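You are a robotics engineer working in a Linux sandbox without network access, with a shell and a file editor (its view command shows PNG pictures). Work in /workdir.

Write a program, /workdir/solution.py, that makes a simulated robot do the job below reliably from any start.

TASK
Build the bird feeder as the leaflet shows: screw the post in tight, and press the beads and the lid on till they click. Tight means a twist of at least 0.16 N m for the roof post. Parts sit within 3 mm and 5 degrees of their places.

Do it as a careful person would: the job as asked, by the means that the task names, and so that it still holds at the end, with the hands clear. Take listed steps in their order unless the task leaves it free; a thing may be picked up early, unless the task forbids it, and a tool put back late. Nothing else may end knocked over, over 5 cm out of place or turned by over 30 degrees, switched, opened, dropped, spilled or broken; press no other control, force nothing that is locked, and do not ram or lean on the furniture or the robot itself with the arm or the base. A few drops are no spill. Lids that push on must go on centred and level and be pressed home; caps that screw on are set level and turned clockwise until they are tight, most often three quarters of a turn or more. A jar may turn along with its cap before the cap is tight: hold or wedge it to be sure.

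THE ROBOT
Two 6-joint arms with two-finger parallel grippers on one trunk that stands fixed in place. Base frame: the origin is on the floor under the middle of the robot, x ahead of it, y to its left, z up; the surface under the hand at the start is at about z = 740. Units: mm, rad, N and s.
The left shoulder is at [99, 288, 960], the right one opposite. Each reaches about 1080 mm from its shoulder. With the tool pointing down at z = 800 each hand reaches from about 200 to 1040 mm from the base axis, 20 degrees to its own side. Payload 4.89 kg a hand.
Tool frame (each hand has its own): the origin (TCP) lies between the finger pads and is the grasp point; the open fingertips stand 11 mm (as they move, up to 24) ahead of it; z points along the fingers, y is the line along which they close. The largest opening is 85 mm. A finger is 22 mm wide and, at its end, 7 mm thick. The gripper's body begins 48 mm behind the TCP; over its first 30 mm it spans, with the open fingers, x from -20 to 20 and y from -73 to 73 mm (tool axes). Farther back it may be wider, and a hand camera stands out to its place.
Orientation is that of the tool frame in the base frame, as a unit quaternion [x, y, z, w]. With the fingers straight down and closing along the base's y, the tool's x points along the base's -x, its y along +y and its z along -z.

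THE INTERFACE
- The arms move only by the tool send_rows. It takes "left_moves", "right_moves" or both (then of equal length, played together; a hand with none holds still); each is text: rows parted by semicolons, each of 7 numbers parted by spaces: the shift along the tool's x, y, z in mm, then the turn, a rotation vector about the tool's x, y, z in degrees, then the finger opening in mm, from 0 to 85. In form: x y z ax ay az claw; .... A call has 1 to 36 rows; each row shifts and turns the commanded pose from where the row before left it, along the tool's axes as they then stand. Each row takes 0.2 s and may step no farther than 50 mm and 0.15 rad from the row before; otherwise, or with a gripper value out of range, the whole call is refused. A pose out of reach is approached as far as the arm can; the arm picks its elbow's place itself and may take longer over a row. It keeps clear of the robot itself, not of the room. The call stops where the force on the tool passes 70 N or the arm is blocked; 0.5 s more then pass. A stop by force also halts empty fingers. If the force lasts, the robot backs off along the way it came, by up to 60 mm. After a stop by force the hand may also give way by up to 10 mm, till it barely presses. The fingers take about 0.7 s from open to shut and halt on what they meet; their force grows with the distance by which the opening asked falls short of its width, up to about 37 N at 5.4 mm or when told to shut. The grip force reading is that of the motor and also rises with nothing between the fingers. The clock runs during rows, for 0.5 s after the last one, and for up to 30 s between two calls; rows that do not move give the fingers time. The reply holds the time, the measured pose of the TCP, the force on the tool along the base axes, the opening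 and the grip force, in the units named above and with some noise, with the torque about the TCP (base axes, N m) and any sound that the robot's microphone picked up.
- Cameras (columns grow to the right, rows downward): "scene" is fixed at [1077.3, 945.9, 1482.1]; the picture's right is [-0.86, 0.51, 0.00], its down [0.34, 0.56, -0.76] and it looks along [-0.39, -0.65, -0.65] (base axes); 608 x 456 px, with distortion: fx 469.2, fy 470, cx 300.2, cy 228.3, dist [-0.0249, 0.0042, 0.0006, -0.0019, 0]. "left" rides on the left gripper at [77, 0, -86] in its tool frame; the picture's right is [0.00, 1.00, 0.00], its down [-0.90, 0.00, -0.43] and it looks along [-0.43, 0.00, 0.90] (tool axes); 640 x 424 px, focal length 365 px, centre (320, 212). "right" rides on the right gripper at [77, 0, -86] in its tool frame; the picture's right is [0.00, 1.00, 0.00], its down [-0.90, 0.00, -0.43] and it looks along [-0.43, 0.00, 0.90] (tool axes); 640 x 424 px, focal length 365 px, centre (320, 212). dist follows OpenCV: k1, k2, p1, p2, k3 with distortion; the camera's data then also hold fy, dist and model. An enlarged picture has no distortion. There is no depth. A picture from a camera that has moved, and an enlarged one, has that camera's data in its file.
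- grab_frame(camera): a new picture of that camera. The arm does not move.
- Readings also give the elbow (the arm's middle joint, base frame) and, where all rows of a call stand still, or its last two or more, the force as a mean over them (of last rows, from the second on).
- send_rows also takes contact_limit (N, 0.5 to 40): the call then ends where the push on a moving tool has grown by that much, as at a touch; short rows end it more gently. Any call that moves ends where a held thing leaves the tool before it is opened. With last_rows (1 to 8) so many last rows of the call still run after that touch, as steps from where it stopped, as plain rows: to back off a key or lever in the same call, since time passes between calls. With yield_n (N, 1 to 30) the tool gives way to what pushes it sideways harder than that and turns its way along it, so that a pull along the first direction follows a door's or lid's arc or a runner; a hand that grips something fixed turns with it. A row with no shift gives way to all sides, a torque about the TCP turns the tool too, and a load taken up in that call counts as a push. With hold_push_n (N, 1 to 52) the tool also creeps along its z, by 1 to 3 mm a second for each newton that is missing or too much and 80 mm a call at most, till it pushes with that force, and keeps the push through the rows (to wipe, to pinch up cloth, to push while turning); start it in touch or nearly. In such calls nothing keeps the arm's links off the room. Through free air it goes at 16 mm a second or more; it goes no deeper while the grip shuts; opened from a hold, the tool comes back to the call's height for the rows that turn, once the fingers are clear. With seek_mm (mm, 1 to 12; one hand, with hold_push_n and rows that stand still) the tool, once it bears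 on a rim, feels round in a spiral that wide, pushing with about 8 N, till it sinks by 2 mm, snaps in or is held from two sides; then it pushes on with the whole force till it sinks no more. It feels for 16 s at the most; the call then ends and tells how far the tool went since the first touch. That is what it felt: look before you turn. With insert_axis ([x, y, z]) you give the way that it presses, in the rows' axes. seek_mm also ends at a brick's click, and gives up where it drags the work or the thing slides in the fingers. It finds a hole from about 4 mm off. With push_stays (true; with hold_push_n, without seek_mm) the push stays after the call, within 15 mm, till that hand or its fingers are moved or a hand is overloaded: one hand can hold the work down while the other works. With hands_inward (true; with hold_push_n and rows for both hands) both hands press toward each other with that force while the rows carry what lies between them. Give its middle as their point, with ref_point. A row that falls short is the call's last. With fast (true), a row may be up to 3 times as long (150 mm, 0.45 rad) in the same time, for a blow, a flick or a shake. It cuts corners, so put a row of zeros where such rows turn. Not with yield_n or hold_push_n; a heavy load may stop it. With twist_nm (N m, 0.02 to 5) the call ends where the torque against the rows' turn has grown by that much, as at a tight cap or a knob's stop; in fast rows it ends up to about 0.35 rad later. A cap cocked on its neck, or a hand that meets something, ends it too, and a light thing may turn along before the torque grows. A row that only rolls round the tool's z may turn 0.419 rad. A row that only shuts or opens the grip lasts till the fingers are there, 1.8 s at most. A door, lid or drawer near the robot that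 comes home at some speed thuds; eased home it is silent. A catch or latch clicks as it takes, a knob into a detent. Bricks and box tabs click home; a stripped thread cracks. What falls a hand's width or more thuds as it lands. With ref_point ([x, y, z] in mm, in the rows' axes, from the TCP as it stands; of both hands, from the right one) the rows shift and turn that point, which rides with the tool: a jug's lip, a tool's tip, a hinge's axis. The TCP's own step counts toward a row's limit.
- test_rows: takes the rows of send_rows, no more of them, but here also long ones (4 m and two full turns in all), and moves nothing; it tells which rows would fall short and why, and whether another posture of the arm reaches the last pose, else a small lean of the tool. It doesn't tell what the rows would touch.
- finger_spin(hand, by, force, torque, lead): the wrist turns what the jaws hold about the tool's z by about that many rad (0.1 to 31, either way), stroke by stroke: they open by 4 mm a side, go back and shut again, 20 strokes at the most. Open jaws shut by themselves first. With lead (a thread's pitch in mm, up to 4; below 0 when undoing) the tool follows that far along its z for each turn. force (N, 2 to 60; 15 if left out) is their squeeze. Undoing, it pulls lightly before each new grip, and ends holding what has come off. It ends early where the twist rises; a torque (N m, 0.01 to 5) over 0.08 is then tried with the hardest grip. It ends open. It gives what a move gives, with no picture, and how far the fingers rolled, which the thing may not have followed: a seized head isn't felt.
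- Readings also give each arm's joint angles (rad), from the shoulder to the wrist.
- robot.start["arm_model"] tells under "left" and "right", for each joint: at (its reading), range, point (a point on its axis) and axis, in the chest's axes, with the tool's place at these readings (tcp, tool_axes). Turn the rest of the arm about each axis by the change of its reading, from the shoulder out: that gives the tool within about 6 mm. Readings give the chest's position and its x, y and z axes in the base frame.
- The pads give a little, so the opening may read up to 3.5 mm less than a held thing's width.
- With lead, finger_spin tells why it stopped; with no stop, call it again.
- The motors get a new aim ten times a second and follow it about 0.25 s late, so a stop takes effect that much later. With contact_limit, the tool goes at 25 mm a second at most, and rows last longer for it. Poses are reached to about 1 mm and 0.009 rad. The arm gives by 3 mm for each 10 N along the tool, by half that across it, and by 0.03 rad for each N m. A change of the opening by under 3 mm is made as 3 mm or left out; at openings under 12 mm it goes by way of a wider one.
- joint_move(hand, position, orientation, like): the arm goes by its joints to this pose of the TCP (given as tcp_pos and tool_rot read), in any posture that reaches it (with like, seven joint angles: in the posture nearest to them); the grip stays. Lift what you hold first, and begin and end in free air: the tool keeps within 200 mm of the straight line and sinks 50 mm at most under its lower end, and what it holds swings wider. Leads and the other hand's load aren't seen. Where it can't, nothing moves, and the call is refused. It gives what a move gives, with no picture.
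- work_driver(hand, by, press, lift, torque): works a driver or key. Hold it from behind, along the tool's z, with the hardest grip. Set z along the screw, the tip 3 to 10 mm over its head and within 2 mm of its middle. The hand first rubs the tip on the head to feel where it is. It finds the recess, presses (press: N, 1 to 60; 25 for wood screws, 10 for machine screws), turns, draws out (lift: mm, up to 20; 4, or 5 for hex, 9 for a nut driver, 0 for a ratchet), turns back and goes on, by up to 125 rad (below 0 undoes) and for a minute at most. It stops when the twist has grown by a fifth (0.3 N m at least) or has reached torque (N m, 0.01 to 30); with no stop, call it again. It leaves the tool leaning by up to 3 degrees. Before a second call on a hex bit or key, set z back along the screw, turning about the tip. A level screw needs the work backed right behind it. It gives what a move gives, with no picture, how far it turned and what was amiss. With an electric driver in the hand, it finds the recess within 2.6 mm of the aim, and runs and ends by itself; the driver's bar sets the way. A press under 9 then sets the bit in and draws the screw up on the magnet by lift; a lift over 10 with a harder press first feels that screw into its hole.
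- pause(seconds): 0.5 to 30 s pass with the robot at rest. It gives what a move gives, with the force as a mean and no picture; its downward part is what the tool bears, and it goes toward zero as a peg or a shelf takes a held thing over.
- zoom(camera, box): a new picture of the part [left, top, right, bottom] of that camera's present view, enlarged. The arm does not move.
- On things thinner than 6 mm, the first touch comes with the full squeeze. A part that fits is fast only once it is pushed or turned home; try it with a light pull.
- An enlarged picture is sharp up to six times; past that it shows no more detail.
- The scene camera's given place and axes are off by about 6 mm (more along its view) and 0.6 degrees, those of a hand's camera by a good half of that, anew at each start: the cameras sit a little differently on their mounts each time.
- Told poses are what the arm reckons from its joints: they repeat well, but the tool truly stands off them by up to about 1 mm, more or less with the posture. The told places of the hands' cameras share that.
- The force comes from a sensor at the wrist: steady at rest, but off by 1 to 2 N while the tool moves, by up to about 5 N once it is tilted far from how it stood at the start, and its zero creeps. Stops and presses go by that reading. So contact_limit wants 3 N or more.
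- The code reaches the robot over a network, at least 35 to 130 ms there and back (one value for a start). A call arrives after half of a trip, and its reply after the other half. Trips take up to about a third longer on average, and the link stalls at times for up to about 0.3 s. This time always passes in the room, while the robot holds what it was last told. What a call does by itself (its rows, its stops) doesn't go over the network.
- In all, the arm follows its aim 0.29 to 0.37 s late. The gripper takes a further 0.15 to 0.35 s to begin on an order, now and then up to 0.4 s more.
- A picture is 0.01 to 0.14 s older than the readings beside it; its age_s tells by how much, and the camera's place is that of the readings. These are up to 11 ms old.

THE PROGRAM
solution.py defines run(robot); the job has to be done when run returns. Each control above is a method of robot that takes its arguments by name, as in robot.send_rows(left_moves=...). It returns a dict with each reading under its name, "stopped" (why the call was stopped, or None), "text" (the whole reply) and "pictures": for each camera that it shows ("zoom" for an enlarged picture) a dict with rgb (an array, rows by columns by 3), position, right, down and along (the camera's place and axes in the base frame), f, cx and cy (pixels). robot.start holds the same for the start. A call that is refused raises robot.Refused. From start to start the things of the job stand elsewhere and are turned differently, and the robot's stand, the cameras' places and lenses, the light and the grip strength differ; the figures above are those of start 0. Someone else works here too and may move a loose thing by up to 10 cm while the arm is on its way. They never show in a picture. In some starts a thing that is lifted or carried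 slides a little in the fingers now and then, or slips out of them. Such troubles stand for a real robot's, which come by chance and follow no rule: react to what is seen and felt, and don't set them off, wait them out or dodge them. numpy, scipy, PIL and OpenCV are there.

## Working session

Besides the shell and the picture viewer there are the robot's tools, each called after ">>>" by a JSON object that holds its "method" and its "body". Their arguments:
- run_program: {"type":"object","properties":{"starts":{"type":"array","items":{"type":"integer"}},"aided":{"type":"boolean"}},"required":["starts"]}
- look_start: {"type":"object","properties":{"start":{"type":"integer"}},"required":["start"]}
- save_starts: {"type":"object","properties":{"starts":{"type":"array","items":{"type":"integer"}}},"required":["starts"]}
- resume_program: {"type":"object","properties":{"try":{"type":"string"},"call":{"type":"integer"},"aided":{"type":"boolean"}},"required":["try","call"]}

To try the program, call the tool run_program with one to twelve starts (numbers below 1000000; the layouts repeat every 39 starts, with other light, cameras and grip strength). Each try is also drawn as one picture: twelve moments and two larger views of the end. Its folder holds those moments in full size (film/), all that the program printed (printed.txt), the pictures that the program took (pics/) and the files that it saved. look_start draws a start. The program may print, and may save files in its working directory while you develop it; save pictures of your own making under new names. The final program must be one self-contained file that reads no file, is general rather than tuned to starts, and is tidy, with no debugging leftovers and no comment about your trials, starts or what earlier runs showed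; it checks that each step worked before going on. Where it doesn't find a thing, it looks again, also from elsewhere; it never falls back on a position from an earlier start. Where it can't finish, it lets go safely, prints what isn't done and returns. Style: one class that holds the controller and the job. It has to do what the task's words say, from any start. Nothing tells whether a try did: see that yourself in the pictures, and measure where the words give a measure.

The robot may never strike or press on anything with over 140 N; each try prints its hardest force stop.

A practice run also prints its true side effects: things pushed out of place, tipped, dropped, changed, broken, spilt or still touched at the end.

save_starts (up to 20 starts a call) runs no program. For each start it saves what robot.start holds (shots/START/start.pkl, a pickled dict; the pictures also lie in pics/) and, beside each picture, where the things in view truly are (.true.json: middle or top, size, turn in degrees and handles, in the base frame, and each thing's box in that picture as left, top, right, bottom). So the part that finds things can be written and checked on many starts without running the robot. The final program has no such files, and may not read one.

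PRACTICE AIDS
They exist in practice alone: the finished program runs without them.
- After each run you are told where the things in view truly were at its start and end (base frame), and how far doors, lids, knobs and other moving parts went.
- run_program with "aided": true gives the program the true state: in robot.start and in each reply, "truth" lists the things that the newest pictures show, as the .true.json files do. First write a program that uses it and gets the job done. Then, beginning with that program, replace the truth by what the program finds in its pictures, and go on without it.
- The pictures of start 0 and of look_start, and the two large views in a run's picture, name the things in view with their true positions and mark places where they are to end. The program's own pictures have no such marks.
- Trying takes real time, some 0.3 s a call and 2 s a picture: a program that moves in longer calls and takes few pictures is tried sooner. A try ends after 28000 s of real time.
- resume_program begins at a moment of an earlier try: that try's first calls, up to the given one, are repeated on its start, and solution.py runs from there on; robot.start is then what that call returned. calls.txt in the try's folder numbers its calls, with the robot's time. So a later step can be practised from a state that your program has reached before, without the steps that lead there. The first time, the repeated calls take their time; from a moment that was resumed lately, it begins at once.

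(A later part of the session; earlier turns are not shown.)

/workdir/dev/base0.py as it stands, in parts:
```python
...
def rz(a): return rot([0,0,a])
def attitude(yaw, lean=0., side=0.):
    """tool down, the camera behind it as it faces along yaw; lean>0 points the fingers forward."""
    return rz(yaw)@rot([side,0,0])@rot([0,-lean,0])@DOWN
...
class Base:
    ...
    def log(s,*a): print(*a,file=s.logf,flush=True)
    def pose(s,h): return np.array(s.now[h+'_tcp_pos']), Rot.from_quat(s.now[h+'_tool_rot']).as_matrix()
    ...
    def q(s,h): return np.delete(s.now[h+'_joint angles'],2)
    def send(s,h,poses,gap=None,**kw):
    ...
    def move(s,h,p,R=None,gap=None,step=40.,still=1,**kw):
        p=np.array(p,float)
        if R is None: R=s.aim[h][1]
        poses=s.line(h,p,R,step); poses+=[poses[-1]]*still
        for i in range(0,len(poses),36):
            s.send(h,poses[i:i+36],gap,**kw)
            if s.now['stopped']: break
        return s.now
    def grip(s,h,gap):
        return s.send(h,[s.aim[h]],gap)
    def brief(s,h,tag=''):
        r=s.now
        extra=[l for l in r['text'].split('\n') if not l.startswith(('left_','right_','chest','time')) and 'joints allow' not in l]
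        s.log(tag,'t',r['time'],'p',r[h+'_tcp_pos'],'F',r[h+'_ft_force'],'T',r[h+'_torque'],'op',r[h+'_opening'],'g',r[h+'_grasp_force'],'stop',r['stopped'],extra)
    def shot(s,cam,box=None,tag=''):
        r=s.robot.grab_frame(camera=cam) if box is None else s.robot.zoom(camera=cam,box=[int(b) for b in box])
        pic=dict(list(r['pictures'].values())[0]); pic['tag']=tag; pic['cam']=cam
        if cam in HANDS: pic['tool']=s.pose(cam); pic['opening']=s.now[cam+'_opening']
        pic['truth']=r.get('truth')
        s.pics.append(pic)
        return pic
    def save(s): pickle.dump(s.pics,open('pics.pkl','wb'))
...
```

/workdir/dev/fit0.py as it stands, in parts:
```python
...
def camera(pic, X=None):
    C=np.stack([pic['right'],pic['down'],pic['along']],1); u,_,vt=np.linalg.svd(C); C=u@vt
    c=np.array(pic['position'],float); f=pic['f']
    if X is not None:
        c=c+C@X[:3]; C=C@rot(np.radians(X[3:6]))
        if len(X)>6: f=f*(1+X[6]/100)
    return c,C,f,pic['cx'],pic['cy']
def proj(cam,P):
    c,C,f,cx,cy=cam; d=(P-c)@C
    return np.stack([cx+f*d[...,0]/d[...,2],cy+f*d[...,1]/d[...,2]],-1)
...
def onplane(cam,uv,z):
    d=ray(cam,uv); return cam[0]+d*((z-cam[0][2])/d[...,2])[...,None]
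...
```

View /workdir/tmp/m1.png

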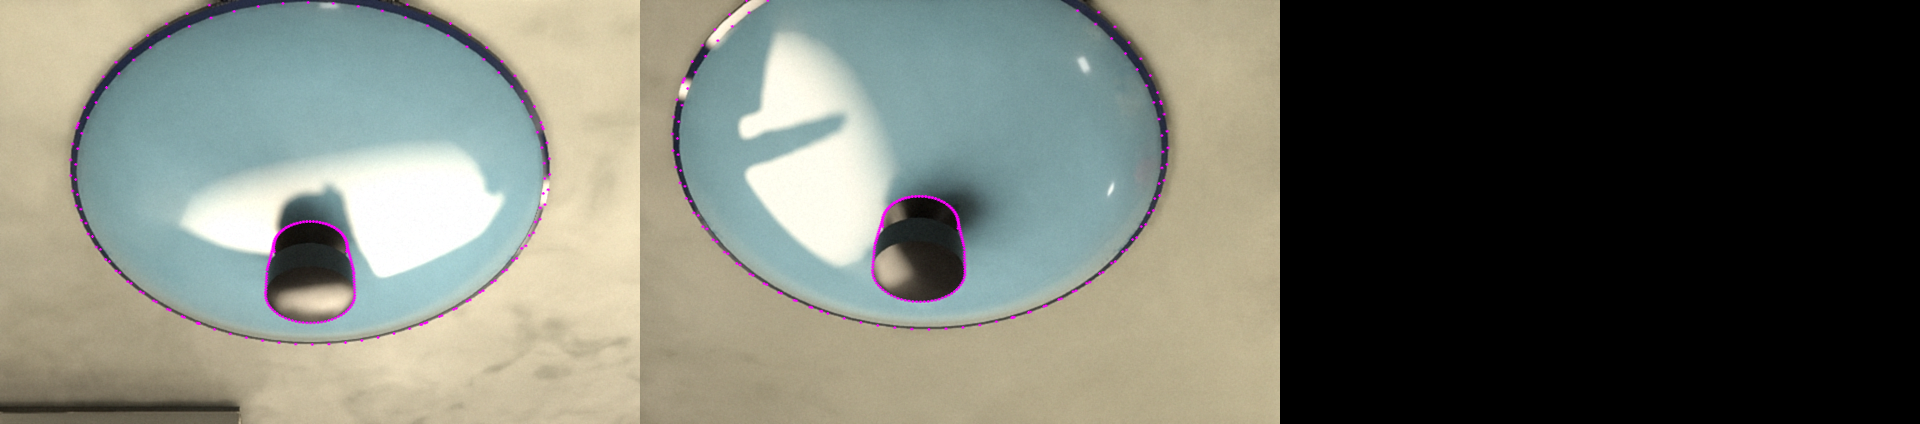

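View /workdir/tmp/s3.png

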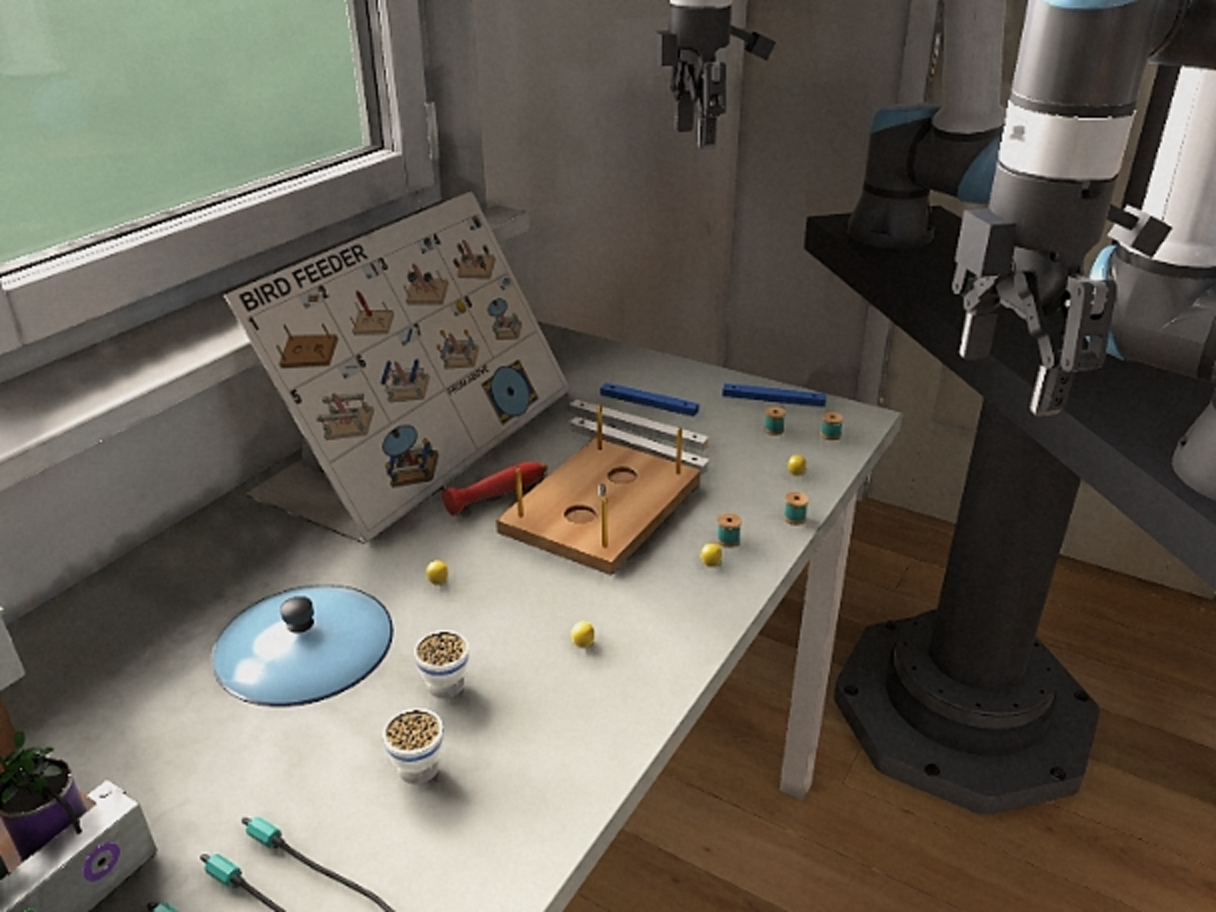

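```bash
cd /workdir/dev; cat > m_leaf.py <<'E'
from fit0 import *
np.set_printoptions(precision=1,suppress=True)
def und(p,uv):
    K=np.array([[p['f'],0,p['cx']],[0,p['fy'],p['cy']],[0,0,1]]); n=cv2.undistortPoints(np.array(uv,float).reshape(-1,1,2),K,p['dist'])[:,0]
    return n*p['f']+[p['cx'],p['cy']]
st=pickle.load(open('../shots/3/start.pkl','rb')); p=st['pictures']['scene']; cam=camera(p)
uv=und(p,np.array([(363,540),(567,388),(223,292),(472,193)])/2)
a,b=onplane(cam,uv[:2],740); print(a,b,np.linalg.norm(a-b))
e=(b-a)/np.linalg.norm(b-a); n=np.cross([0,0,1],e)
def res(x):
    t=n*x[0]+[0,0,x[1]]; return (proj(cam,np.array([a+t,b+t]))-uv[2:]).ravel()
r=least_squares(res,[100,250]); print(r.x,r.fun,np.hypot(*r.x),np.degrees(np.arctan2(*r.x)))
print(onplane(cam,und(p,np.array([(900,413),(560,911),(545,325),(0,620),(250,495)])/2),740))
for s in range(20):
    st=pickle.load(open(f'../shots/{s}/start.pkl','rb')); p=st['pictures']['scene']; cam=camera(p)
    hsv=cv2.cvtColor(cv2.GaussianBlur(p['rgb'],(0,0),1),cv2.COLOR_RGB2HSV); m=((hsv[...,0]>90)&(hsv[...,0]<112)&(hsv[...,1]>35)&(hsv[...,2]>110)).astype(np.uint8)
    n,l,stt,c=cv2.connectedComponentsWithStats(m); out=[]
    for i in range(1,n):
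        if stt[i,4]>900:
            P=onplane(cam,und(p,c[i]),750)[0]
            if 700<P[0]<1200 and -200<P[1]<700: out.append((P[:2].round(),round(np.hypot(P[0]-60,P[1]-420)),stt[i,4]))
    print(s,out)
E
python3 m_leaf.py
cd /workdir; cat > solution.py <<'E'
import sys; sys.path.insert(0,'/workdir/dev')
from base0 import *
def run(robot):
    b=Base(robot); T={}
    for t in robot.start['truth']: T.setdefault(t['name'],[]).append(t)
    h='left'; B=np.array([753,216,758.]); RB=rz(np.radians(-135))
    def goto(P,R=None,z=1000):
        p0=b.aim[h][0]; b.move(h,[*p0[:2],max(z,p0[2])],still=0); b.move(h,[*P[:2],z],R,still=0); b.move(h,P,still=2)
        for i in range(2):
            b.aim[h]=b.pose(h); b.move(h,P,R,still=2)
    def pick(P,z,yaw,op,tag):
        R=attitude(np.radians(yaw)); b.gap[h]=op
        goto([*P[:2],z+30],R); b.move(h,[*P[:2],z],step=15,still=2); b.grip(h,0); b.brief(h,tag+' grip')
        return b.pose(h)[1].T@(np.array([*P[:2],740])-b.pose(h)[0])
    off=pick(T['roof post'][0]['centre'],858,0,50,'post'); R=attitude(np.radians(-80))
    goto(B+[0,0,25]-R@off,R); b.brief(h,'over')
    p=b.aim[h][0]
    for i in range(8):
        b.move(h,p-[0,0,10+i*1.5],step=2,still=2,contact_limit=6); b.brief(h,'down')
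        if b.now['stopped']: break
    b.send(h,[b.aim[h]]*5,hold_push_n=10); b.brief(h,'push')
    for i in range(8):
        p,R=b.aim[h]
        b.send(h,[(p,R@rz(np.radians(5*k))) for k in range(1,7)],hold_push_n=10,twist_nm=0.25); b.brief(h,'turn'); b.log(b.q(h))
        if b.now['stopped']: break
    b.shot('scene',[200,180,380,315])
    b.now=robot.finger_spin(hand=h,by=12,force=30,torque=0.25,lead=1.25); b.brief(h,'spin'); b.log(b.q(h))
    b.shot('scene',[200,180,380,315])
E
```

```text
[1024.8  203.5  740. ] [ 721.7 -106.7  740. ] 433.73633685552346
[152.1 266.5] [ 0.6  0.8 -0.7 -1.1] 306.8415780401388 29.70932539087498
[[ 285.6   76.9  740. ]
 [ 902.   710.3  740. ]
 [ 709.7 -335.6  740. ]
 [1391.5  256.4  740. ]
 [1154.8   76.8  740. ]]
0 [(array([915., 320.]), 861, np.int32(2945))]
1 [(array([972., 386.]), 912, np.int32(2072))]
2 [(array([942., 384.]), 882, np.int32(991))]
3 [(array([1084.,  380.]), 1025, np.int32(3159))]
4 [(array([1003.,  294.]), 951, np.int32(3289))]
5 [(array([837., 375.]), 778, np.int32(3669))]
6 [(array([961., 436.]), 901, np.int32(1451))]
7 [(array([886., 299.]), 835, np.int32(1703))]
8 [(array([1141.,  581.]), 1093, np.int32(1321)), (array([1005.,  233.]), 964, np.int32(1399))]
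9 [(array([873., 298.]), 822, np.int32(3839))]
10 [(array([934., 351.]), 877, np.int32(1250))]
11 [(array([994., 335.]), 938, np.int32(3965))]
12 [(array([883., 389.]), 824, np.int32(5240))]
13 [(array([972., 459.]), 913, np.int32(4632))]
14 [(array([896., 129.]), 886, np.int32(3269))]
15 [(array([999., 394.]), 939, np.int32(3075))]
16 [(array([992., 421.]), 932, np.int32(3201))]
17 [(array([950., 372.]), 892, np.int32(2075))]
18 [(array([954., 435.]), 894, np.int32(3959))]
19 [(array([1028.,  460.]), 969, np.int32(1733))]
```

>>> {"method": "run_program", "body": {"starts": [17], "aided": true}}

```text
start 17: the program ran to its end; ended at 98 s after 32 calls; force stops 0; side effects: none; picture: runs/009_start17/film.png
truly, at the start (base frame, mm): feeder board middle [753.0, 216.0, 780.0], turned -135.0 degrees; seed cup middle [790.0, 393.0, 763.0], turned 124.0 degrees; seed cup middle [852.0, 487.0, 763.0], turned 142.0 degrees; thread spool middle [410.0, 50.0, 754.0], turned -151.0 degrees; thread spool middle [637.0, 280.0, 754.0], turned 9.0 degrees; thread spool middle [464.0, 98.0, 754.0], turned -111.0 degrees; thread spool middle [540.0, 195.0, 754.0], turned -85.0 degrees; long rail middle [645.0, 109.0, 746.0], turned -32.0 degrees; long rail middle [598.0, 66.0, 746.0], turned -46.0 degrees; short rail middle [719.0, -98.0, 746.0], turned 146.0 degrees; short rail middle [552.0, 9.0, 746.0], turned 166.0 degrees; roof post middle [712.0, 432.0, 807.0], turned 171.0 degrees; wooden bead middle [552.0, 261.0, 751.0], turned -52.0 degrees; wooden bead middle [827.0, 127.0, 751.0], turned -33.0 degrees; wooden bead middle [618.0, 353.0, 751.0], turned 162.0 degrees; wooden bead middle [481.0, 241.0, 751.0], turned -179.0 degrees
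truly, at the end (base frame, mm): feeder board middle [753.0, 215.0, 780.0], turned -135.0 degrees; seed cup middle [790.0, 393.0, 763.0], turned 124.0 degrees; seed cup middle [852.0, 487.0, 763.0], turned 142.0 degrees; thread spool middle [410.0, 50.0, 754.0], turned -151.0 degrees; thread spool middle [637.0, 280.0, 754.0], turned 9.0 degrees; thread spool middle [464.0, 98.0, 754.0], turned -111.0 degrees; thread spool middle [540.0, 195.0, 754.0], turned -85.0 degrees; long rail middle [645.0, 109.0, 746.0], turned -32.0 degrees; long rail middle [598.0, 66.0, 746.0], turned -46.0 degrees; short rail middle [719.0, -98.0, 746.0], turned 146.0 degrees; short rail middle [552.0, 9.0, 746.0], turned 166.0 degrees; roof post middle [753.0, 215.0, 828.0], turned 20.0 degrees; wooden bead middle [552.0, 261.0, 751.0], turned -52.0 degrees; wooden bead middle [827.0, 127.0, 751.0], turned -33.0 degrees; wooden bead middle [618.0, 353.0, 751.0], turned 162.0 degrees; pot lid middle [954.0, 356.0, 764.0], turned -134.0 degrees
```

```bash
cd /workdir; cut -c1-420 runs/009_start17/log.txt; cat runs/009_start17/calls.txt | tail -22 | tr '\n' ';'
```

```text
post grip t 10.9 p [712.2, 432.7, 857.8] F [-0.1, 0.1, 0.1] T [-0.04, -0.03, 0.0] op 27.5 g 32.1 stop None []
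over t 20.0 p [752.7, 215.3, 901.0] F [0.8, -0.2, 0.0] T [0.02, 0.1, -0.02] op 27.5 g 31.8 stop None []
down t 22.2 p [753.3, 215.6, 890.7] F [0.1, 0.1, -0.2] T [-0.03, 0.01, -0.01] op 27.5 g 31.8 stop None []
down t 23.5 p [753.1, 215.7, 889.9] F [0.4, 0.2, -0.2] T [-0.03, 0.07, 0.01] op 27.5 g 32.3 stop None []
down t 24.9 p [753.2, 215.7, 887.9] F [0.0, 0.2, -0.4] T [-0.03, 0.01, 0.01] op 27.5 g 32.2 stop None []
down t 26.2 p [753.2, 215.7, 887.8] F [-0.2, 0.3, 2.5] T [-0.04, -0.02, 0.01] op 27.5 g 31.7 stop None []
down t 27.5 p [752.8, 215.5, 885.1] F [-0.2, -0.1, 0.0] T [-0.03, -0.03, -0.01] op 27.5 g 32.4 stop None []
down t 28.9 p [753.2, 215.2, 884.0] F [0.2, 0.1, 0.0] T [-0.02, 0.03, 0.0] op 27.5 g 31.3 stop None []
down t 30.2 p [753.1, 215.2, 882.0] F [0.5, 0.1, -0.1] T [0.0, 0.08, 0.0] op 27.5 g 31.9 stop None []
down t 31.6 p [753.1, 215.5, 880.9] F [0.3, 0.3, 0.5] T [-0.01, 0.06, -0.01] op 27.5 g 31.4 stop None []
push t 33.3 p [753.2, 215.4, 880.9] F [-1.3, 0.4, 8.7] T [0.02, 0.18, 0.03] op 27.5 g 32.0 stop None []
turn t 35.3 p [752.9, 215.4, 880.8] F [-2.6, 0.6, 10.4] T [0.02, 0.12, 0.03] op 27.5 g 31.9 stop None []
[ 0.103  0.658  1.374  2.028  1.58  -1.819]
turn t 37.2 p [752.6, 215.5, 880.7] F [-2.1, 0.6, 10.1] T [0.03, 0.17, 0.03] op 27.5 g 31.4 stop None []
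[ 0.103  0.656  1.377  2.032  1.58  -2.339]
turn t 39.2 p [752.4, 215.8, 880.5] F [-2.3, 1.1, 10.1] T [-0.03, 0.16, 0.02] op 27.5 g 31.9 stop None []
[ 0.103  0.656  1.375  2.032  1.578 -2.861]
turn t 40.5 p [752.4, 215.8, 880.5] F [-2.3, 3.6, 10.7] T [-0.08, 0.16, 0.03] op 27.5 g 31.4 stop None ['left hand out of reach, approached as far as the arm can: row 3 (row 3: joint 6 at its end (1 is at the shoulder); short by 0.0 mm and 0.052 rad)']
[ 0.103  0.658  1.374  2.026  1.58  -3.06 ]
turn t 41.5 p [752.5, 215.6, 880.5] F [-1.9, 7.8, 8.6] T [-0.03, 0.12, 0.04] op 27.5 g 31.6 stop None ['left hand out of reach, approached as far as the arm can: row 1 (row 1: joint 6 at its end (1 is at the shoulder); short by 0.0 mm and 0.087 rad)']
[ 0.105  0.658  1.374  2.028  1.583 -3.058]
turn t 42.4 p [752.5, 215.5, 880.5] F [-2.0, 7.5, 8.6] T [-0.02, 0.11, 0.03] op 27.5 g 31.6 stop None ['left hand out of reach, approached as far as the arm can: row 1 (row 1: joint 6 at its end (1 is at the shoulder); short by 0.0 mm and 0.087 rad)']
[ 0.105  0.658  1.372  2.028  1.583 -3.058]
turn t 43.4 p [752.5, 215.4, 880.5] F [-1.7, 7.0, 8.6] T [0.0, 0.13, 0.03] op 27.5 g 31.6 stop None ['left hand out of reach, approached as far as the arm can: row 1 (row 1: joint 6 at its end (1 is at the shoulder); short by 0.0 mm and 0.087 rad)']
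[ 0.105  0.658  1.372  2.028  1.583 -3.058]
turn t 44.4 p [752.5, 215.3, 880.5] F [-1.6, 7.1, 8.5] T [-0.03, 0.13, 0.0] op 27.5 g 31.2 stop None ['left hand out of reach, approached as far as the arm can: row 1 (row 1: joint 6 at its end (1 is at the shoulder); short by 0.0 mm and 0.087 rad)']
[ 0.105  0.658  1.372  2.028  1.583 -3.058]
spin t 98.0 p [753.9, 216.0, 878.0] F [0.3, -0.2, -0.1] T [0.01, 0.04, 0.0] op 41.3 g 0.0 stop None ['fingers rolled: 12.008', 'strokes: 5']
[ 0.101  0.66   1.379  2.039  1.573 -2.489]
11 18.5 s send_rows;12 20.0 s send_rows;13 22.2 s send_rows;14 23.5 s send_rows;15 24.9 s send_rows;16 26.2 s send_rows;17 27.5 s send_rows;18 28.9 s send_rows;19 30.2 s send_rows;20 31.6 s send_rows;21 33.3 s send_rows;22 35.3 s send_rows;23 37.2 s send_rows;24 39.2 s send_rows;25 40.5 s send_rows;26 41.5 s send_rows;27 42.4 s send_rows;28 43.4 s send_rows;29 44.4 s send_rows;30 44.4 s zoom;31 98.0 s finger_spin;32 98.0 s zoom;
```

```bash
cd /workdir; cat > solution.py <<'E'
import sys; sys.path.insert(0,'/workdir/dev')
from base0 import *
def run(robot):
    robot.start.update(robot.pause(seconds=0.5))
    b=Base(robot); h='left'; b.gap[h]=41
    p=np.array([753.1,215.4,878.])
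    def tz():
        v=[robot.pause(seconds=0.5)[h+'_torque'][2] for i in range(3)]; return v
    for stroke in range(4):
        b.move(h,[*p[:2],b.pose(h)[0][2]],attitude(np.radians(150)),gap=41,still=2); b.grip(h,0); b.brief(h,'grip'); b.log(tz())
        stop=False
        for i in range(5):
            P,R=b.aim[h]
            b.send(h,[(P,R@rz(np.radians(5*k))) for k in range(1,13)],hold_push_n=12,twist_nm=0.15); b.brief(h,'turn'); b.log(b.q(h)[5])
            if b.now['stopped']: stop=True; break
        if stop: break
        b.grip(h,41)
    b.log(tz())
    for i in range(16):
        P,R=b.aim[h]
        b.send(h,[(P,R@rz(np.radians(1.5*k))) for k in range(1,3)],hold_push_n=20); b.brief(h,'more'); b.log(b.q(h)[5],tz())
E
```

```text
(no output)
```

>>> {"method": "resume_program", "body": {"try": "009_start17", "call": 31, "aided": true}}

```text
start 17: the program ran to its end; ended at 255 s after 99 calls; force stops 0; side effects: bf post is still touched; picture: runs/010_start17/film.png
truly, at the start (base frame, mm): feeder board middle [753.0, 216.0, 780.0], turned -135.0 degrees; seed cup middle [790.0, 393.0, 763.0], turned 124.0 degrees; seed cup middle [852.0, 487.0, 763.0], turned 142.0 degrees; thread spool middle [410.0, 50.0, 754.0], turned -151.0 degrees; thread spool middle [637.0, 280.0, 754.0], turned 9.0 degrees; thread spool middle [464.0, 98.0, 754.0], turned -111.0 degrees; thread spool middle [540.0, 195.0, 754.0], turned -85.0 degrees; long rail middle [645.0, 109.0, 746.0], turned -32.0 degrees; long rail middle [598.0, 66.0, 746.0], turned -46.0 degrees; short rail middle [719.0, -98.0, 746.0], turned 146.0 degrees; short rail middle [552.0, 9.0, 746.0], turned 166.0 degrees; roof post middle [712.0, 432.0, 807.0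], turned 171.0 degrees; wooden bead middle [552.0, 261.0, 751.0], turned -52.0 degrees; wooden bead middle [827.0, 127.0, 751.0], turned -33.0 degrees; wooden bead middle [618.0, 353.0, 751.0], turned 162.0 degrees; wooden bead middle [481.0, 241.0, 751.0], turned -179.0 degrees
truly, at the end (base frame, mm): feeder board middle [755.0, 215.0, 780.0], turned -135.0 degrees; seed cup middle [790.0, 393.0, 763.0], turned 124.0 degrees; seed cup middle [852.0, 487.0, 763.0], turned 142.0 degrees; thread spool middle [410.0, 50.0, 754.0], turned -151.0 degrees; thread spool middle [637.0, 280.0, 754.0], turned 9.0 degrees; thread spool middle [464.0, 98.0, 754.0], turned -111.0 degrees; thread spool middle [540.0, 195.0, 754.0], turned -85.0 degrees; long rail middle [645.0, 109.0, 746.0], turned -32.0 degrees; long rail middle [598.0, 66.0, 746.0], turned -46.0 degrees; short rail middle [719.0, -98.0, 746.0], turned 146.0 degrees; short rail middle [552.0, 9.0, 746.0], turned 166.0 degrees; roof post middle [755.0, 215.0, 826.0], turned 95.0 degrees; wooden bead middle [552.0, 261.0, 751.0], turned -52.0 degrees; wooden bead middle [827.0, 127.0, 751.0], turned -33.0 degrees; wooden bead middle [618.0, 353.0, 751.0], turned 162.0 degrees; pot lid middle [954.0, 356.0, 764.0], turned -134.0 degrees
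```

```bash
cd /workdir; ls runs; cut -c1-260 runs/010*/log.txt | sed 's/stop None \[\]//' | paste - -
```

```text
001_start0
003_start17
004_start0
005_start0
006_start0
007_start0
008_start17
009_start17
010_start17
grip t 110.5 p [753.8, 215.0, 878.0] F [0.1, -0.3, 0.0] T [-0.03, 0.04, -0.02] op 27.5 g 31.4 	[-0.03, -0.03, -0.03]
turn t 116.9 p [753.3, 214.8, 877.6] F [-2.3, -1.9, 11.7] T [-0.07, 0.16, 0.02] op 27.5 g 31.9 	1.67
turn t 120.0 p [753.3, 215.4, 876.8] F [-5.1, -1.3, 11.6] T [-0.05, 0.14, 0.02] op 27.3 g 31.5 	0.618
turn t 123.2 p [753.4, 215.6, 876.3] F [-5.1, 0.7, 12.3] T [-0.01, 0.17, 0.04] op 27.3 g 32.0 	-0.422
turn t 126.4 p [753.8, 215.8, 876.2] F [-3.5, 0.0, 11.7] T [0.02, -0.1, 0.02] op 27.3 g 31.6 	-1.47
turn t 129.6 p [754.0, 215.7, 875.8] F [-3.4, 0.4, 12.0] T [-0.03, -0.11, 0.03] op 27.3 g 31.5 	-2.519
grip t 143.1 p [753.5, 215.1, 870.2] F [-0.4, -0.7, -0.3] T [-0.08, 0.04, -0.01] op 26.7 g 31.9 	[-0.01, -0.03, -0.03]
turn t 149.4 p [753.5, 215.4, 869.8] F [-1.8, 0.2, 11.7] T [-0.05, 0.28, 0.01] op 26.5 g 32.0 	1.672
turn t 152.6 p [753.6, 215.7, 869.6] F [-2.5, -0.6, 11.3] T [0.25, 0.13, 0.02] op 26.5 g 31.4 	0.63
turn t 155.8 p [753.9, 216.0, 869.7] F [-3.9, -0.4, 11.4] T [0.2, -0.12, 0.02] op 26.5 g 31.8 	-0.419
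turn t 158.9 p [754.1, 215.8, 869.4] F [-2.0, 0.2, 12.9] T [-0.06, -0.1, 0.03] op 26.5 g 32.2 	-1.466
turn t 162.1 p [754.2, 215.3, 868.8] F [-1.3, 0.7, 11.3] T [-0.35, -0.05, 0.01] op 26.5 g 31.2 	-2.519
grip t 175.7 p [753.6, 215.7, 862.1] F [1.2, 1.0, -0.2] T [-0.06, 0.11, 0.0] op 27.5 g 31.8 	[0.0, -0.01, -0.01]
turn t 181.5 p [753.9, 215.9, 861.9] F [0.0, 0.2, 0.7] T [0.0, 0.09, -0.2] op 27.5 g 31.8 stop stopped in row 10 (left hand): the torque grew by the amount asked; the commanded pose is now the measured one ['stopped in row 10 (left hand): the torque grew by th	2.004
[-0.16, -0.16, -0.15]	more t 185.9 p [754.0, 215.9, 861.5] F [-4.6, 1.2, 19.4] T [-0.04, 0.27, 0.17] op 27.5 g 31.7 
1.97 [0.14, 0.14, 0.11]	more t 190.3 p [754.3, 215.8, 860.5] F [-3.7, 0.8, 18.6] T [-0.03, 0.25, 0.15] op 27.5 g 31.9 
1.911 [0.15, 0.13, 0.14]	more t 194.7 p [754.3, 215.6, 859.4] F [-4.6, -1.3, 17.7] T [-0.03, 0.16, 0.14] op 27.3 g 31.5 
1.861 [0.13, 0.11, 0.04]	more t 199.0 p [754.4, 215.6, 858.1] F [-1.8, -1.3, 18.0] T [-0.06, 0.07, 0.02] op 26.7 g 32.0 
1.803 [-0.02, -0.04, -0.04]	more t 203.4 p [754.5, 215.6, 856.7] F [-0.8, -0.9, 16.5] T [-0.08, 0.1, -0.08] op 27.3 g 31.5 
1.747 [-0.1, -0.11, -0.11]	more t 207.8 p [754.6, 215.5, 853.6] F [-0.5, 0.2, 14.2] T [0.01, 0.01, -0.06] op 26.7 g 32.0 
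1.696 [-0.12, -0.11, -0.14]	more t 212.2 p [754.5, 215.8, 851.5] F [-0.8, 0.6, 16.5] T [-0.02, 0.15, -0.03] op 25.9 g 31.7 
1.648 [-0.06, -0.11, -0.12]	more t 216.6 p [754.9, 215.8, 850.8] F [-2.1, -1.2, 19.0] T [-0.01, 0.1, -0.13] op 25.9 g 31.9 
1.59 [-0.22, -0.22, -0.21]	more t 221.0 p [754.7, 215.6, 849.9] F [-2.4, -1.4, 19.3] T [0.0, 0.04, -0.02] op 25.7 g 32.2 
1.536 [-0.07, -0.1, -0.13]	more t 225.3 p [755.0, 215.8, 849.5] F [-2.7, -1.2, 19.4] T [-0.02, 0.0, 0.17] op 25.1 g 31.9 
1.492 [0.11, 0.09, 0.07]	more t 229.7 p [754.9, 215.9, 848.5] F [-2.6, 0.6, 18.9] T [0.01, 0.05, 0.2] op 25.7 g 31.6 
1.443 [0.13, 0.09, 0.05]	more t 234.1 p [754.9, 215.9, 848.1] F [-2.6, 0.8, 19.8] T [-0.01, 0.06, 0.21] op 25.7 g 31.5 
1.396 [0.14, 0.12, 0.09]	more t 238.5 p [754.9, 215.6, 847.6] F [-2.6, 0.3, 18.0] T [0.05, -0.02, 0.23] op 25.7 g 31.4 
1.34 [0.16, 0.14, 0.13]	more t 242.9 p [755.0, 215.6, 847.2] F [-2.9, 0.4, 19.9] T [0.05, 0.03, 0.23] op 25.9 g 31.2 
1.288 [0.18, 0.18, 0.18]	more t 247.3 p [755.3, 215.7, 846.1] F [-2.0, 0.8, 19.5] T [-0.03, 0.08, 0.25] op 25.9 g 30.6 
1.236 [0.2, 0.19, 0.15]	more t 251.6 p [755.5, 216.1, 845.7] F [-2.2, 0.6, 19.4] T [-0.01, 0.01, 0.26] op 25.9 g 30.5 
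1.185 [0.19, 0.19, 0.18]	
```

```bash
cd /workdir; cat > solution.py <<'E'
import sys; sys.path.insert(0,'/workdir/dev')
from base0 import *
def run(robot):
    robot.start.update(robot.pause(seconds=0.5))
    b=Base(robot); h='left'; b.gap[h]=41
    def tr(): 
        T=b.shot('scene',[200,150,380,315])['truth']; return [(t['name'],t['centre'],t['yaw']) for t in T if t['name'] in ('roof post','feeder board')]
    b.log(tr())
    for tq in (0.22,0.22,0.3):
        b.now=robot.finger_spin(hand=h,by=25,force=25,torque=tq,lead=1.25); b.brief(h,'spin'); b.log(b.q(h),tr())
    b.aim[h]=b.pose(h)
    b.move(h,b.aim[h][0],attitude(np.radians(60)),still=2); b.grip(h,0)
    for i in range(20):
        P,R=b.aim[h]
        b.send(h,[(P,R@rz(np.radians(1.*k))) for k in range(1,3)]); b.log(b.q(h)[5],b.now[h+'_torque'],[robot.pause(seconds=0.5)[h+'_torque'][2] for i in range(2)],tr(),b.now['text'].count('crack'))
E
```

```text
(no output)
```

>>> {"method": "resume_program", "body": {"try": "009_start17", "call": 31, "aided": true}}

```text
start 17: the program ran to its end; ended at 268 s after 90 calls; force stops 0; side effects: bf post is still touched; picture: runs/011_start17/film.png
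truly, at the start (base frame, mm): feeder board middle [753.0, 216.0, 780.0], turned -135.0 degrees; seed cup middle [790.0, 393.0, 763.0], turned 124.0 degrees; seed cup middle [852.0, 487.0, 763.0], turned 142.0 degrees; thread spool middle [410.0, 50.0, 754.0], turned -151.0 degrees; thread spool middle [637.0, 280.0, 754.0], turned 9.0 degrees; thread spool middle [464.0, 98.0, 754.0], turned -111.0 degrees; thread spool middle [540.0, 195.0, 754.0], turned -85.0 degrees; long rail middle [645.0, 109.0, 746.0], turned -32.0 degrees; long rail middle [598.0, 66.0, 746.0], turned -46.0 degrees; short rail middle [719.0, -98.0, 746.0], turned 146.0 degrees; short rail middle [552.0, 9.0, 746.0], turned 166.0 degrees; roof post middle [712.0, 432.0, 807.0], turned 171.0 degrees; wooden bead middle [552.0, 261.0, 751.0], turned -52.0 degrees; wooden bead middle [827.0, 127.0, 751.0], turned -33.0 degrees; wooden bead middle [618.0, 353.0, 751.0], turned 162.0 degrees; wooden bead middle [481.0, 241.0, 751.0], turned -179.0 degrees
truly, at the end (base frame, mm): feeder board middle [754.0, 215.0, 780.0], turned -171.0 degrees; seed cup middle [790.0, 393.0, 763.0], turned 124.0 degrees; thread spool middle [410.0, 50.0, 754.0], turned -151.0 degrees; thread spool middle [636.0, 284.0, 754.0], turned 12.0 degrees; thread spool middle [464.0, 98.0, 754.0], turned -111.0 degrees; thread spool middle [540.0, 195.0, 754.0], turned -85.0 degrees; long rail middle [645.0, 109.0, 746.0], turned -32.0 degrees; long rail middle [598.0, 66.0, 746.0], turned -46.0 degrees; short rail middle [719.0, -98.0, 746.0], turned 146.0 degrees; short rail middle [552.0, 9.0, 746.0], turned 166.0 degrees; roof post middle [754.0, 215.0, 826.0], turned 55.0 degrees; wooden bead middle [552.0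, 261.0, 751.0], turned -52.0 degrees; wooden bead middle [827.0, 127.0, 751.0], turned -33.0 degrees; wooden bead middle [618.0, 353.0, 751.0], turned 162.0 degrees; pot lid middle [954.0, 356.0, 764.0], turned -134.0 degrees; leaflet middle [977.0, 83.0, 873.0], turned -137.0 degrees
```

```bash
cd /workdir; cut -c1-330 runs/011*/log.txt | sed 's/feeder board/B/; s/roof post/P/'
```

```text
[('B', [753.0, 215.0, 780.0], -135.0), ('P', [753.0, 215.0, 828.0], 20.0)]
spin t 162.9 p [753.1, 215.4, 876.3] F [0.2, 0.2, 0.6] T [-0.05, 0.04, -0.01] op 41.3 g 0.0 stop the twist at the wrist rose to the torque asked for ['fingers rolled: 10.943', 'strokes: 6', 'stopped: the twist at the wrist rose to the torque asked for']
[ 0.105  0.661  1.377  2.037  1.581 -0.229] [('B', [752.0, 216.0, 780.0], -141.0), ('P', [752.0, 216.0, 826.0], 89.0)]
spin t 176.2 p [753.1, 215.4, 876.4] F [0.5, -0.2, -0.4] T [0.01, 0.07, 0.01] op 39.2 g 0.1 stop the twist at the wrist rose to the torque asked for ['fingers rolled: 0.0', 'strokes: 2', 'stopped: the twist at the wrist rose to the torque asked for']
[ 0.103  0.661  1.377  2.037  1.581 -0.246] [('B', [752.0, 216.0, 780.0], -141.0), ('P', [752.0, 216.0, 826.0], 87.0)]
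spin t 191.9 p [754.7, 214.8, 876.6] F [0.5, 0.0, -0.4] T [-0.01, 0.08, -0.01] op 38.9 g 0.1 stop the twist at the wrist rose to the torque asked for ['fingers rolled: 0.454', 'strokes: 2', 'stopped: the twist at the wrist rose to the torque asked for']
[ 0.105  0.667  1.367  2.026  1.578 -0.93 ] [('B', [753.0, 215.0, 780.0], -142.0), ('P', [753.0, 215.0, 826.0], 84.0)]
1.119 [-0.02, 0.03, 0.35] [0.35, 0.29] [('B', [754.0, 214.0, 780.0], -142.0), ('P', [754.0, 214.0, 826.0], 83.0)] 0
1.089 [-0.06, 0.04, 0.38] [0.32, 0.23] [('B', [754.0, 214.0, 780.0], -142.0), ('P', [754.0, 214.0, 826.0], 83.0)] 0
1.052 [0.0, 0.04, 0.41] [0.4, 0.33] [('B', [755.0, 215.0, 780.0], -143.0), ('P', [755.0, 215.0, 826.0], 82.0)] 0
1.016 [-0.05, 0.11, 0.38] [0.32, 0.35] [('B', [754.0, 215.0, 780.0], -144.0), ('P', [754.0, 215.0, 826.0], 82.0)] 0
0.977 [0.04, 0.07, 0.28] [0.31, 0.37] [('B', [754.0, 215.0, 780.0], -145.0), ('P', [754.0, 215.0, 826.0], 80.0)] 0
0.944 [-0.04, 0.03, 0.4] [0.34, 0.24] [('B', [754.0, 215.0, 780.0], -146.0), ('P', [754.0, 215.0, 826.0], 79.0)] 0
0.909 [0.01, 0.02, 0.41] [0.38, 0.31] [('B', [754.0, 214.0, 780.0], -146.0), ('P', [754.0, 214.0, 826.0], 79.0)] 0
0.88 [-0.05, 0.07, 0.39] [0.42, 0.33] [('B', [754.0, 214.0, 780.0], -147.0), ('P', [754.0, 214.0, 826.0], 79.0)] 0
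0.838 [-0.03, 0.08, 0.29] [0.3, 0.26] [('B', [755.0, 215.0, 780.0], -148.0), ('P', [755.0, 215.0, 826.0], 77.0)] 0
0.801 [0.04, -0.03, 0.05] [0.04, 0.04] [('B', [755.0, 214.0, 780.0], -150.0), ('P', [755.0, 214.0, 826.0], 75.0)] 0
0.761 [-0.01, -0.02, 0.08] [0.09, 0.09] [('B', [755.0, 214.0, 780.0], -152.0), ('P', [755.0, 214.0, 826.0], 73.0)] 0
0.728 [-0.01, 0.09, 0.1] [0.08, 0.08] [('B', [755.0, 214.0, 780.0], -154.0), ('P', [755.0, 214.0, 826.0], 71.0)] 0
0.696 [0.02, 0.01, 0.06] [0.06, 0.07] [('B', [755.0, 214.0, 780.0], -156.0), ('P', [755.0, 214.0, 826.0], 69.0)] 0
0.66 [0.06, 0.22, 0.11] [0.07, 0.09] [('B', [754.0, 214.0, 780.0], -158.0), ('P', [754.0, 214.0, 826.0], 67.0)] 0
0.627 [0.01, 0.05, 0.1] [0.1, 0.1] [('B', [755.0, 214.0, 780.0], -160.0), ('P', [755.0, 214.0, 826.0], 65.0)] 0
0.588 [0.0, 0.03, 0.11] [0.12, 0.11] [('B', [754.0, 214.0, 780.0], -162.0), ('P', [754.0, 214.0, 826.0], 63.0)] 0
0.552 [-0.02, 0.04, 0.07] [0.07, 0.07] [('B', [754.0, 214.0, 780.0], -165.0), ('P', [754.0, 214.0, 826.0], 61.0)] 0
0.518 [-0.01, 0.02, 0.12] [0.1, 0.1] [('B', [754.0, 214.0, 780.0], -166.0), ('P', [754.0, 214.0, 826.0], 59.0)] 0
0.482 [0.04, 0.06, 0.1] [0.12, 0.12] [('B', [754.0, 214.0, 780.0], -169.0), ('P', [754.0, 214.0, 826.0], 57.0)] 0
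0.449 [0.03, 0.07, 0.09] [0.1, 0.13] [('B', [754.0, 215.0, 780.0], -171.0), ('P', [754.0, 215.0, 826.0], 55.0)] 0
```

```bash
cd /workdir; grep -n spin runs/011*/calls.txt; cat > solution.py <<'E'
import sys; sys.path.insert(0,'/workdir/dev')
from base0 import *
def run(robot):
    robot.start.update(robot.pause(seconds=0.5))
    b=Base(robot); h='left'; b.gap[h]=41
    B=np.array([752.3,215.7,758.]); RB=rz(np.radians(-141))
    def goto(P,R=None,z=1000):
        b.aim[h]=b.pose(h)
        p0=b.aim[h][0]; b.move(h,[*p0[:2],max(z,p0[2])],still=0); b.move(h,[*P[:2],z],R,still=0); b.move(h,P,still=2)
        b.aim[h]=b.pose(h); b.move(h,P,R,still=2)
    def pick(P,z,R,op,tag):
        b.gap[h]=op
        goto([*P[:2],z+30],R); b.move(h,[*P[:2],z],step=15,still=2); b.grip(h,0); b.brief(h,tag+' grip')
        return b.pose(h)[1].T@(np.array([*P[:2],740])-b.pose(h)[0])
    def tr(n): 
        T=b.shot('scene',[200,130,380,315])['truth']; return [(t['centre'],t['yaw'],t['tilt']) for t in T if t['name'] in n and np.hypot(*(np.array(t['centre'][:2])-B[:2]))<115]
    for P,s,err in (([552,261],(1,-1),0),([618,353],(-1,-1),3)):
        R=attitude(np.radians(-50))
        off=pick(P,768,R,40,'bead'); D=B+RB@[85*s[0],55*s[1],62]+[err,0,0]
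        goto(D+[0,0,5]-R@off,R); b.brief(h,'over'); p=b.aim[h][0]
        for i in range(14):
            b.move(h,p-[0,0,3+i*1.5],R,step=2,still=2); b.brief(h,'down %.1f'%(b.pose(h)[0][2]-28-820))
            if 'click' in b.now['text'] or b.now[h+'_ft_force'][2]>25: break
        b.log(tr(['wooden bead']))
        if err:
            b.move(h,p,R,still=2); b.move(h,p-[0,0,12],R,contact_limit=4); b.brief(h,'touch')
            b.send(h,[b.aim[h]]*5,hold_push_n=20,seek_mm=5); b.brief(h,'seek'); b.log(tr(['wooden bead']))
        b.grip(h,36); b.log(tr(['wooden bead']))
    R=attitude(np.radians(-20),np.radians(0))
    off=pick([954,356],790,R,50,'lid')
    goto([753,215,758+135+10]-R@off,R); b.brief(h,'over'); p=b.aim[h][0]; b.shot(h)
    for i in range(30):
        b.move(h,p-[0,0,10+i*1.5],R,step=10,still=2); b.brief(h,'down %.1f'%(b.pose(h)[0][2]-50-758))
        if 'click' in b.now['text'] or b.now[h+'_ft_force'][2]>25: break
    b.grip(h,50); b.log(tr(['pot lid','roof post'])); b.move(h,b.aim[h][0]+[0,0,60])
    b.save()
E
```

```text
31:31 98.0 s finger_spin
34:34 162.9 s finger_spin
36:36 176.2 s finger_spin
38:38 191.9 s finger_spin
```

>>> {"method": "resume_program", "body": {"try": "011_start17", "call": 34, "aided": true}}

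```text
start 17: the program ran to its end; ended at 292 s after 86 calls; force stops 0; side effects: none; picture: runs/012_start17/film.png
truly, at the start (base frame, mm): feeder board middle [753.0, 216.0, 780.0], turned -135.0 degrees; seed cup middle [790.0, 393.0, 763.0], turned 124.0 degrees; seed cup middle [852.0, 487.0, 763.0], turned 142.0 degrees; thread spool middle [410.0, 50.0, 754.0], turned -151.0 degrees; thread spool middle [637.0, 280.0, 754.0], turned 9.0 degrees; thread spool middle [464.0, 98.0, 754.0], turned -111.0 degrees; thread spool middle [540.0, 195.0, 754.0], turned -85.0 degrees; long rail middle [645.0, 109.0, 746.0], turned -32.0 degrees; long rail middle [598.0, 66.0, 746.0], turned -46.0 degrees; short rail middle [719.0, -98.0, 746.0], turned 146.0 degrees; short rail middle [552.0, 9.0, 746.0], turned 166.0 degrees; roof post middle [712.0, 432.0, 807.0], turned 171.0 degrees; wooden bead middle [552.0, 261.0, 751.0], turned -52.0 degrees; wooden bead middle [827.0, 127.0, 751.0], turned -33.0 degrees; wooden bead middle [618.0, 353.0, 751.0], turned 162.0 degrees; wooden bead middle [481.0, 241.0, 751.0], turned -179.0 degrees
truly, at the end (base frame, mm): feeder board middle [752.0, 221.0, 780.0], turned -141.0 degrees; seed cup middle [790.0, 393.0, 763.0], turned 124.0 degrees; seed cup middle [852.0, 487.0, 763.0], turned 142.0 degrees; thread spool middle [410.0, 50.0, 754.0], turned -151.0 degrees; thread spool middle [464.0, 98.0, 754.0], turned -111.0 degrees; thread spool middle [540.0, 195.0, 754.0], turned -85.0 degrees; long rail middle [645.0, 109.0, 746.0], turned -32.0 degrees; long rail middle [598.0, 66.0, 746.0], turned -46.0 degrees; short rail middle [719.0, -98.0, 746.0], turned 146.0 degrees;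 short rail middle [552.0, 9.0, 746.0], turned 166.0 degrees; roof post middle [752.0, 221.0, 826.0], turned 89.0 degrees; wooden bead middle [652.0, 210.0, 823.0], turned -54.0 degrees; wooden bead middle [828.0, 127.0, 751.0], turned -33.0 degrees; wooden bead middle [792.0, 306.0, 769.0], turned -141.0 degrees; pot lid middle [765.0, 119.0, 785.0], turned 128.0 degrees; leaflet middle [979.0, 82.0, 873.0], turned -136.0 degrees
```

```bash
cd /workdir; cut -c1-400 runs/012*/log.txt | sed 's/stop None \[\]//; s/ T \[[^]]*\]//'
```

```text
bead grip t 174.3 p [551.7, 261.0, 768.5] F [0.3, 0.0, 0.4] op 21.9 g 31.6 
over t 180.9 p [651.9, 205.1, 853.5] F [0.5, 0.1, 0.3] op 21.9 g 31.8 
down 2.8 t 182.4 p [651.3, 205.0, 850.8] F [0.6, -0.3, 0.4] op 21.9 g 31.7 
down 1.0 t 183.8 p [651.2, 204.9, 849.0] F [0.8, -0.1, 0.5] op 21.9 g 31.9 
down -0.1 t 185.1 p [651.0, 204.9, 847.9] F [0.8, 0.1, 0.2] op 21.9 g 32.0 
down -1.6 t 186.5 p [651.5, 204.8, 846.4] F [2.7, 0.4, 1.6] op 21.9 g 32.1 
down -3.2 t 187.8 p [651.7, 204.9, 844.8] F [2.3, 0.3, 0.8] op 21.9 g 32.4 
down -4.5 t 189.2 p [652.0, 204.7, 843.5] F [1.8, 0.2, 0.7] op 21.9 g 31.3 
down -6.2 t 190.5 p [651.6, 204.8, 841.8] F [1.9, 0.1, 0.3] op 21.9 g 31.9 
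down -8.0 t 191.9 p [651.5, 204.7, 840.0] F [1.0, 0.3, 0.4] op 21.9 g 31.6 
down -8.4 t 193.2 p [651.5, 204.7, 839.6] F [0.6, 0.4, 2.9] op 21.9 g 32.1 
down -8.5 t 194.6 p [651.6, 204.6, 839.5] F [0.5, 0.5, 4.8] op 21.9 g 32.0 
down -8.5 t 195.9 p [651.5, 204.6, 839.5] F [1.6, 0.4, 9.1] op 21.9 g 31.5 
down -8.4 t 197.3 p [652.0, 204.5, 839.6] F [-0.7, 0.7, 11.5] op 21.9 g 31.3 
down -8.7 t 198.6 p [652.1, 204.3, 839.3] F [0.7, 0.7, 14.8] op 21.9 g 31.7 
down -10.3 t 200.0 p [652.1, 204.2, 837.7] F [0.9, 0.5, 14.9] op 21.9 g 31.6 
[([652.0, 204.0, 822.0], -54.0, 0)]
[([651.0, 204.0, 823.0], -54.0, 0)]
bead grip t 211.8 p [617.8, 352.6, 767.8] F [0.5, -0.2, 0.6] op 21.6 g 31.8 
over t 218.8 p [786.4, 311.0, 852.6] F [0.3, 0.3, 0.0] op 21.6 g 31.7 
down 1.6 t 220.4 p [786.5, 310.9, 849.6] F [0.5, -0.2, 0.2] op 21.6 g 32.2 
down -0.1 t 221.7 p [786.5, 310.9, 847.9] F [0.3, 0.2, 0.5] op 21.6 g 31.4 
down -0.4 t 223.1 p [786.5, 310.9, 847.6] F [-0.1, 0.1, 3.3] op 21.6 g 31.8 
down -0.4 t 224.4 p [786.6, 310.9, 847.6] F [-0.9, 0.0, 6.9] op 21.6 g 30.9 
down -0.5 t 225.8 p [786.7, 310.8, 847.5] F [-1.2, -0.2, 9.0] op 21.6 g 31.6 
down -0.9 t 227.1 p [787.0, 310.6, 847.1] F [-0.8, -0.5, 10.0] op 21.6 g 31.7 
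down -2.5 t 228.5 p [787.1, 310.1, 845.5] F [0.6, -3.2, 10.6] op 21.6 g 31.6 
down -2.9 t 229.8 p [787.3, 310.0, 845.1] F [0.4, -2.4, 12.8] op 21.6 g 32.0 
down -3.6 t 231.2 p [787.4, 309.7, 844.4] F [0.9, -3.3, 15.3] op 21.6 g 32.2 
down -4.1 t 232.6 p [787.6, 309.4, 843.9] F [0.4, -5.4, 16.0] op 21.6 g 31.6 
down -5.8 t 233.9 p [788.4, 309.0, 842.2] F [0.6, -5.1, 16.2] op 21.6 g 31.8 
down -6.7 t 235.2 p [788.4, 308.9, 841.3] F [3.0, -5.1, 16.9] op 21.6 g 31.8 
down -11.9 t 236.6 p [788.1, 308.9, 836.1] F [5.0, -5.3, 9.9] op 21.6 g 32.4 
down -12.1 t 237.9 p [788.2, 308.5, 835.9] F [5.0, -5.8, 11.7] op 21.6 g 31.7 
[([652.0, 205.0, 823.0], -54.0, 0), ([791.0, 305.0, 825.0], 161.0, 48)]
touch t 240.8 p [786.3, 311.0, 840.7] F [0.3, -0.1, 0.2] op 21.6 g 32.2 
seek t 251.2 p [789.2, 309.7, 781.7] F [0.3, -0.6, 2.1] op 21.3 g 31.4 stop stopped in row 5 (left hand): it sank and bears again, or is held from two sides; the commanded pose is now the measured one ['the left tool went since the first touch: [2.8, -1.1, -53.9]', 'stopped in row 5 (left hand): it sank and bears again, or is held from two sides; the commanded pose is now the 
[([652.0, 210.0, 822.0], -54.0, 0), ([792.0, 306.0, 772.0], -139.0, 90)]
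[([652.0, 210.0, 823.0], -54.0, 0), ([792.0, 305.0, 769.0], -140.0, 90)]
lid grip t 263.2 p [954.2, 356.1, 789.7] F [0.6, 0.4, 0.5] op 29.7 g 31.9 
over t 270.3 p [752.7, 215.0, 952.7] F [-0.2, 0.1, -0.4] op 29.7 g 32.0 
down 135.0 t 271.8 p [753.1, 215.0, 943.0] F [0.3, -0.1, -0.6] op 29.7 g 31.9 
down 134.8 t 273.1 p [753.1, 215.0, 942.8] F [0.1, -0.2, 3.2] op 29.7 g 31.6 
down 134.8 t 274.5 p [753.2, 214.9, 942.8] F [-0.5, -0.1, 7.3] op 29.7 g 32.4 
down 134.8 t 275.8 p [753.2, 214.8, 942.8] F [-0.6, 0.2, 9.3] op 29.7 g 31.8 
down 134.7 t 277.2 p [753.3, 214.8, 942.7] F [-1.2, 0.0, 11.3] op 29.7 g 32.5 
down 134.7 t 278.6 p [753.5, 214.7, 942.7] F [-1.9, 0.4, 14.8] op 29.7 g 31.5 
down 134.6 t 280.0 p [753.7, 214.7, 942.6] F [-1.5, -0.1, 16.6] op 29.7 g 31.8 
down 134.4 t 281.4 p [753.6, 214.5, 942.4] F [-0.2, -0.3, 20.4] op 29.7 g 31.6 
down 133.7 t 282.7 p [754.5, 214.2, 941.7] F [0.1, -0.7, 21.0] op 29.7 g 31.8 
down 133.2 t 284.1 p [754.1, 214.5, 941.2] F [1.7, -2.1, 23.0] op 29.7 g 31.6 
down 131.5 t 285.4 p [754.6, 214.4, 939.5] F [1.6, -2.2, 23.5] op 29.7 g 31.8 
down 130.6 t 286.8 p [754.7, 214.1, 938.6] F [2.2, -1.9, 23.6] op 29.7 g 31.2 
down 130.5 t 288.1 p [754.7, 214.3, 938.5] F [1.9, -2.0, 25.6] op 29.7 g 31.5 
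[([752.0, 221.0, 826.0], 89.0, 0), ([753.0, 209.0, 915.0], -136.0, 14)]
```

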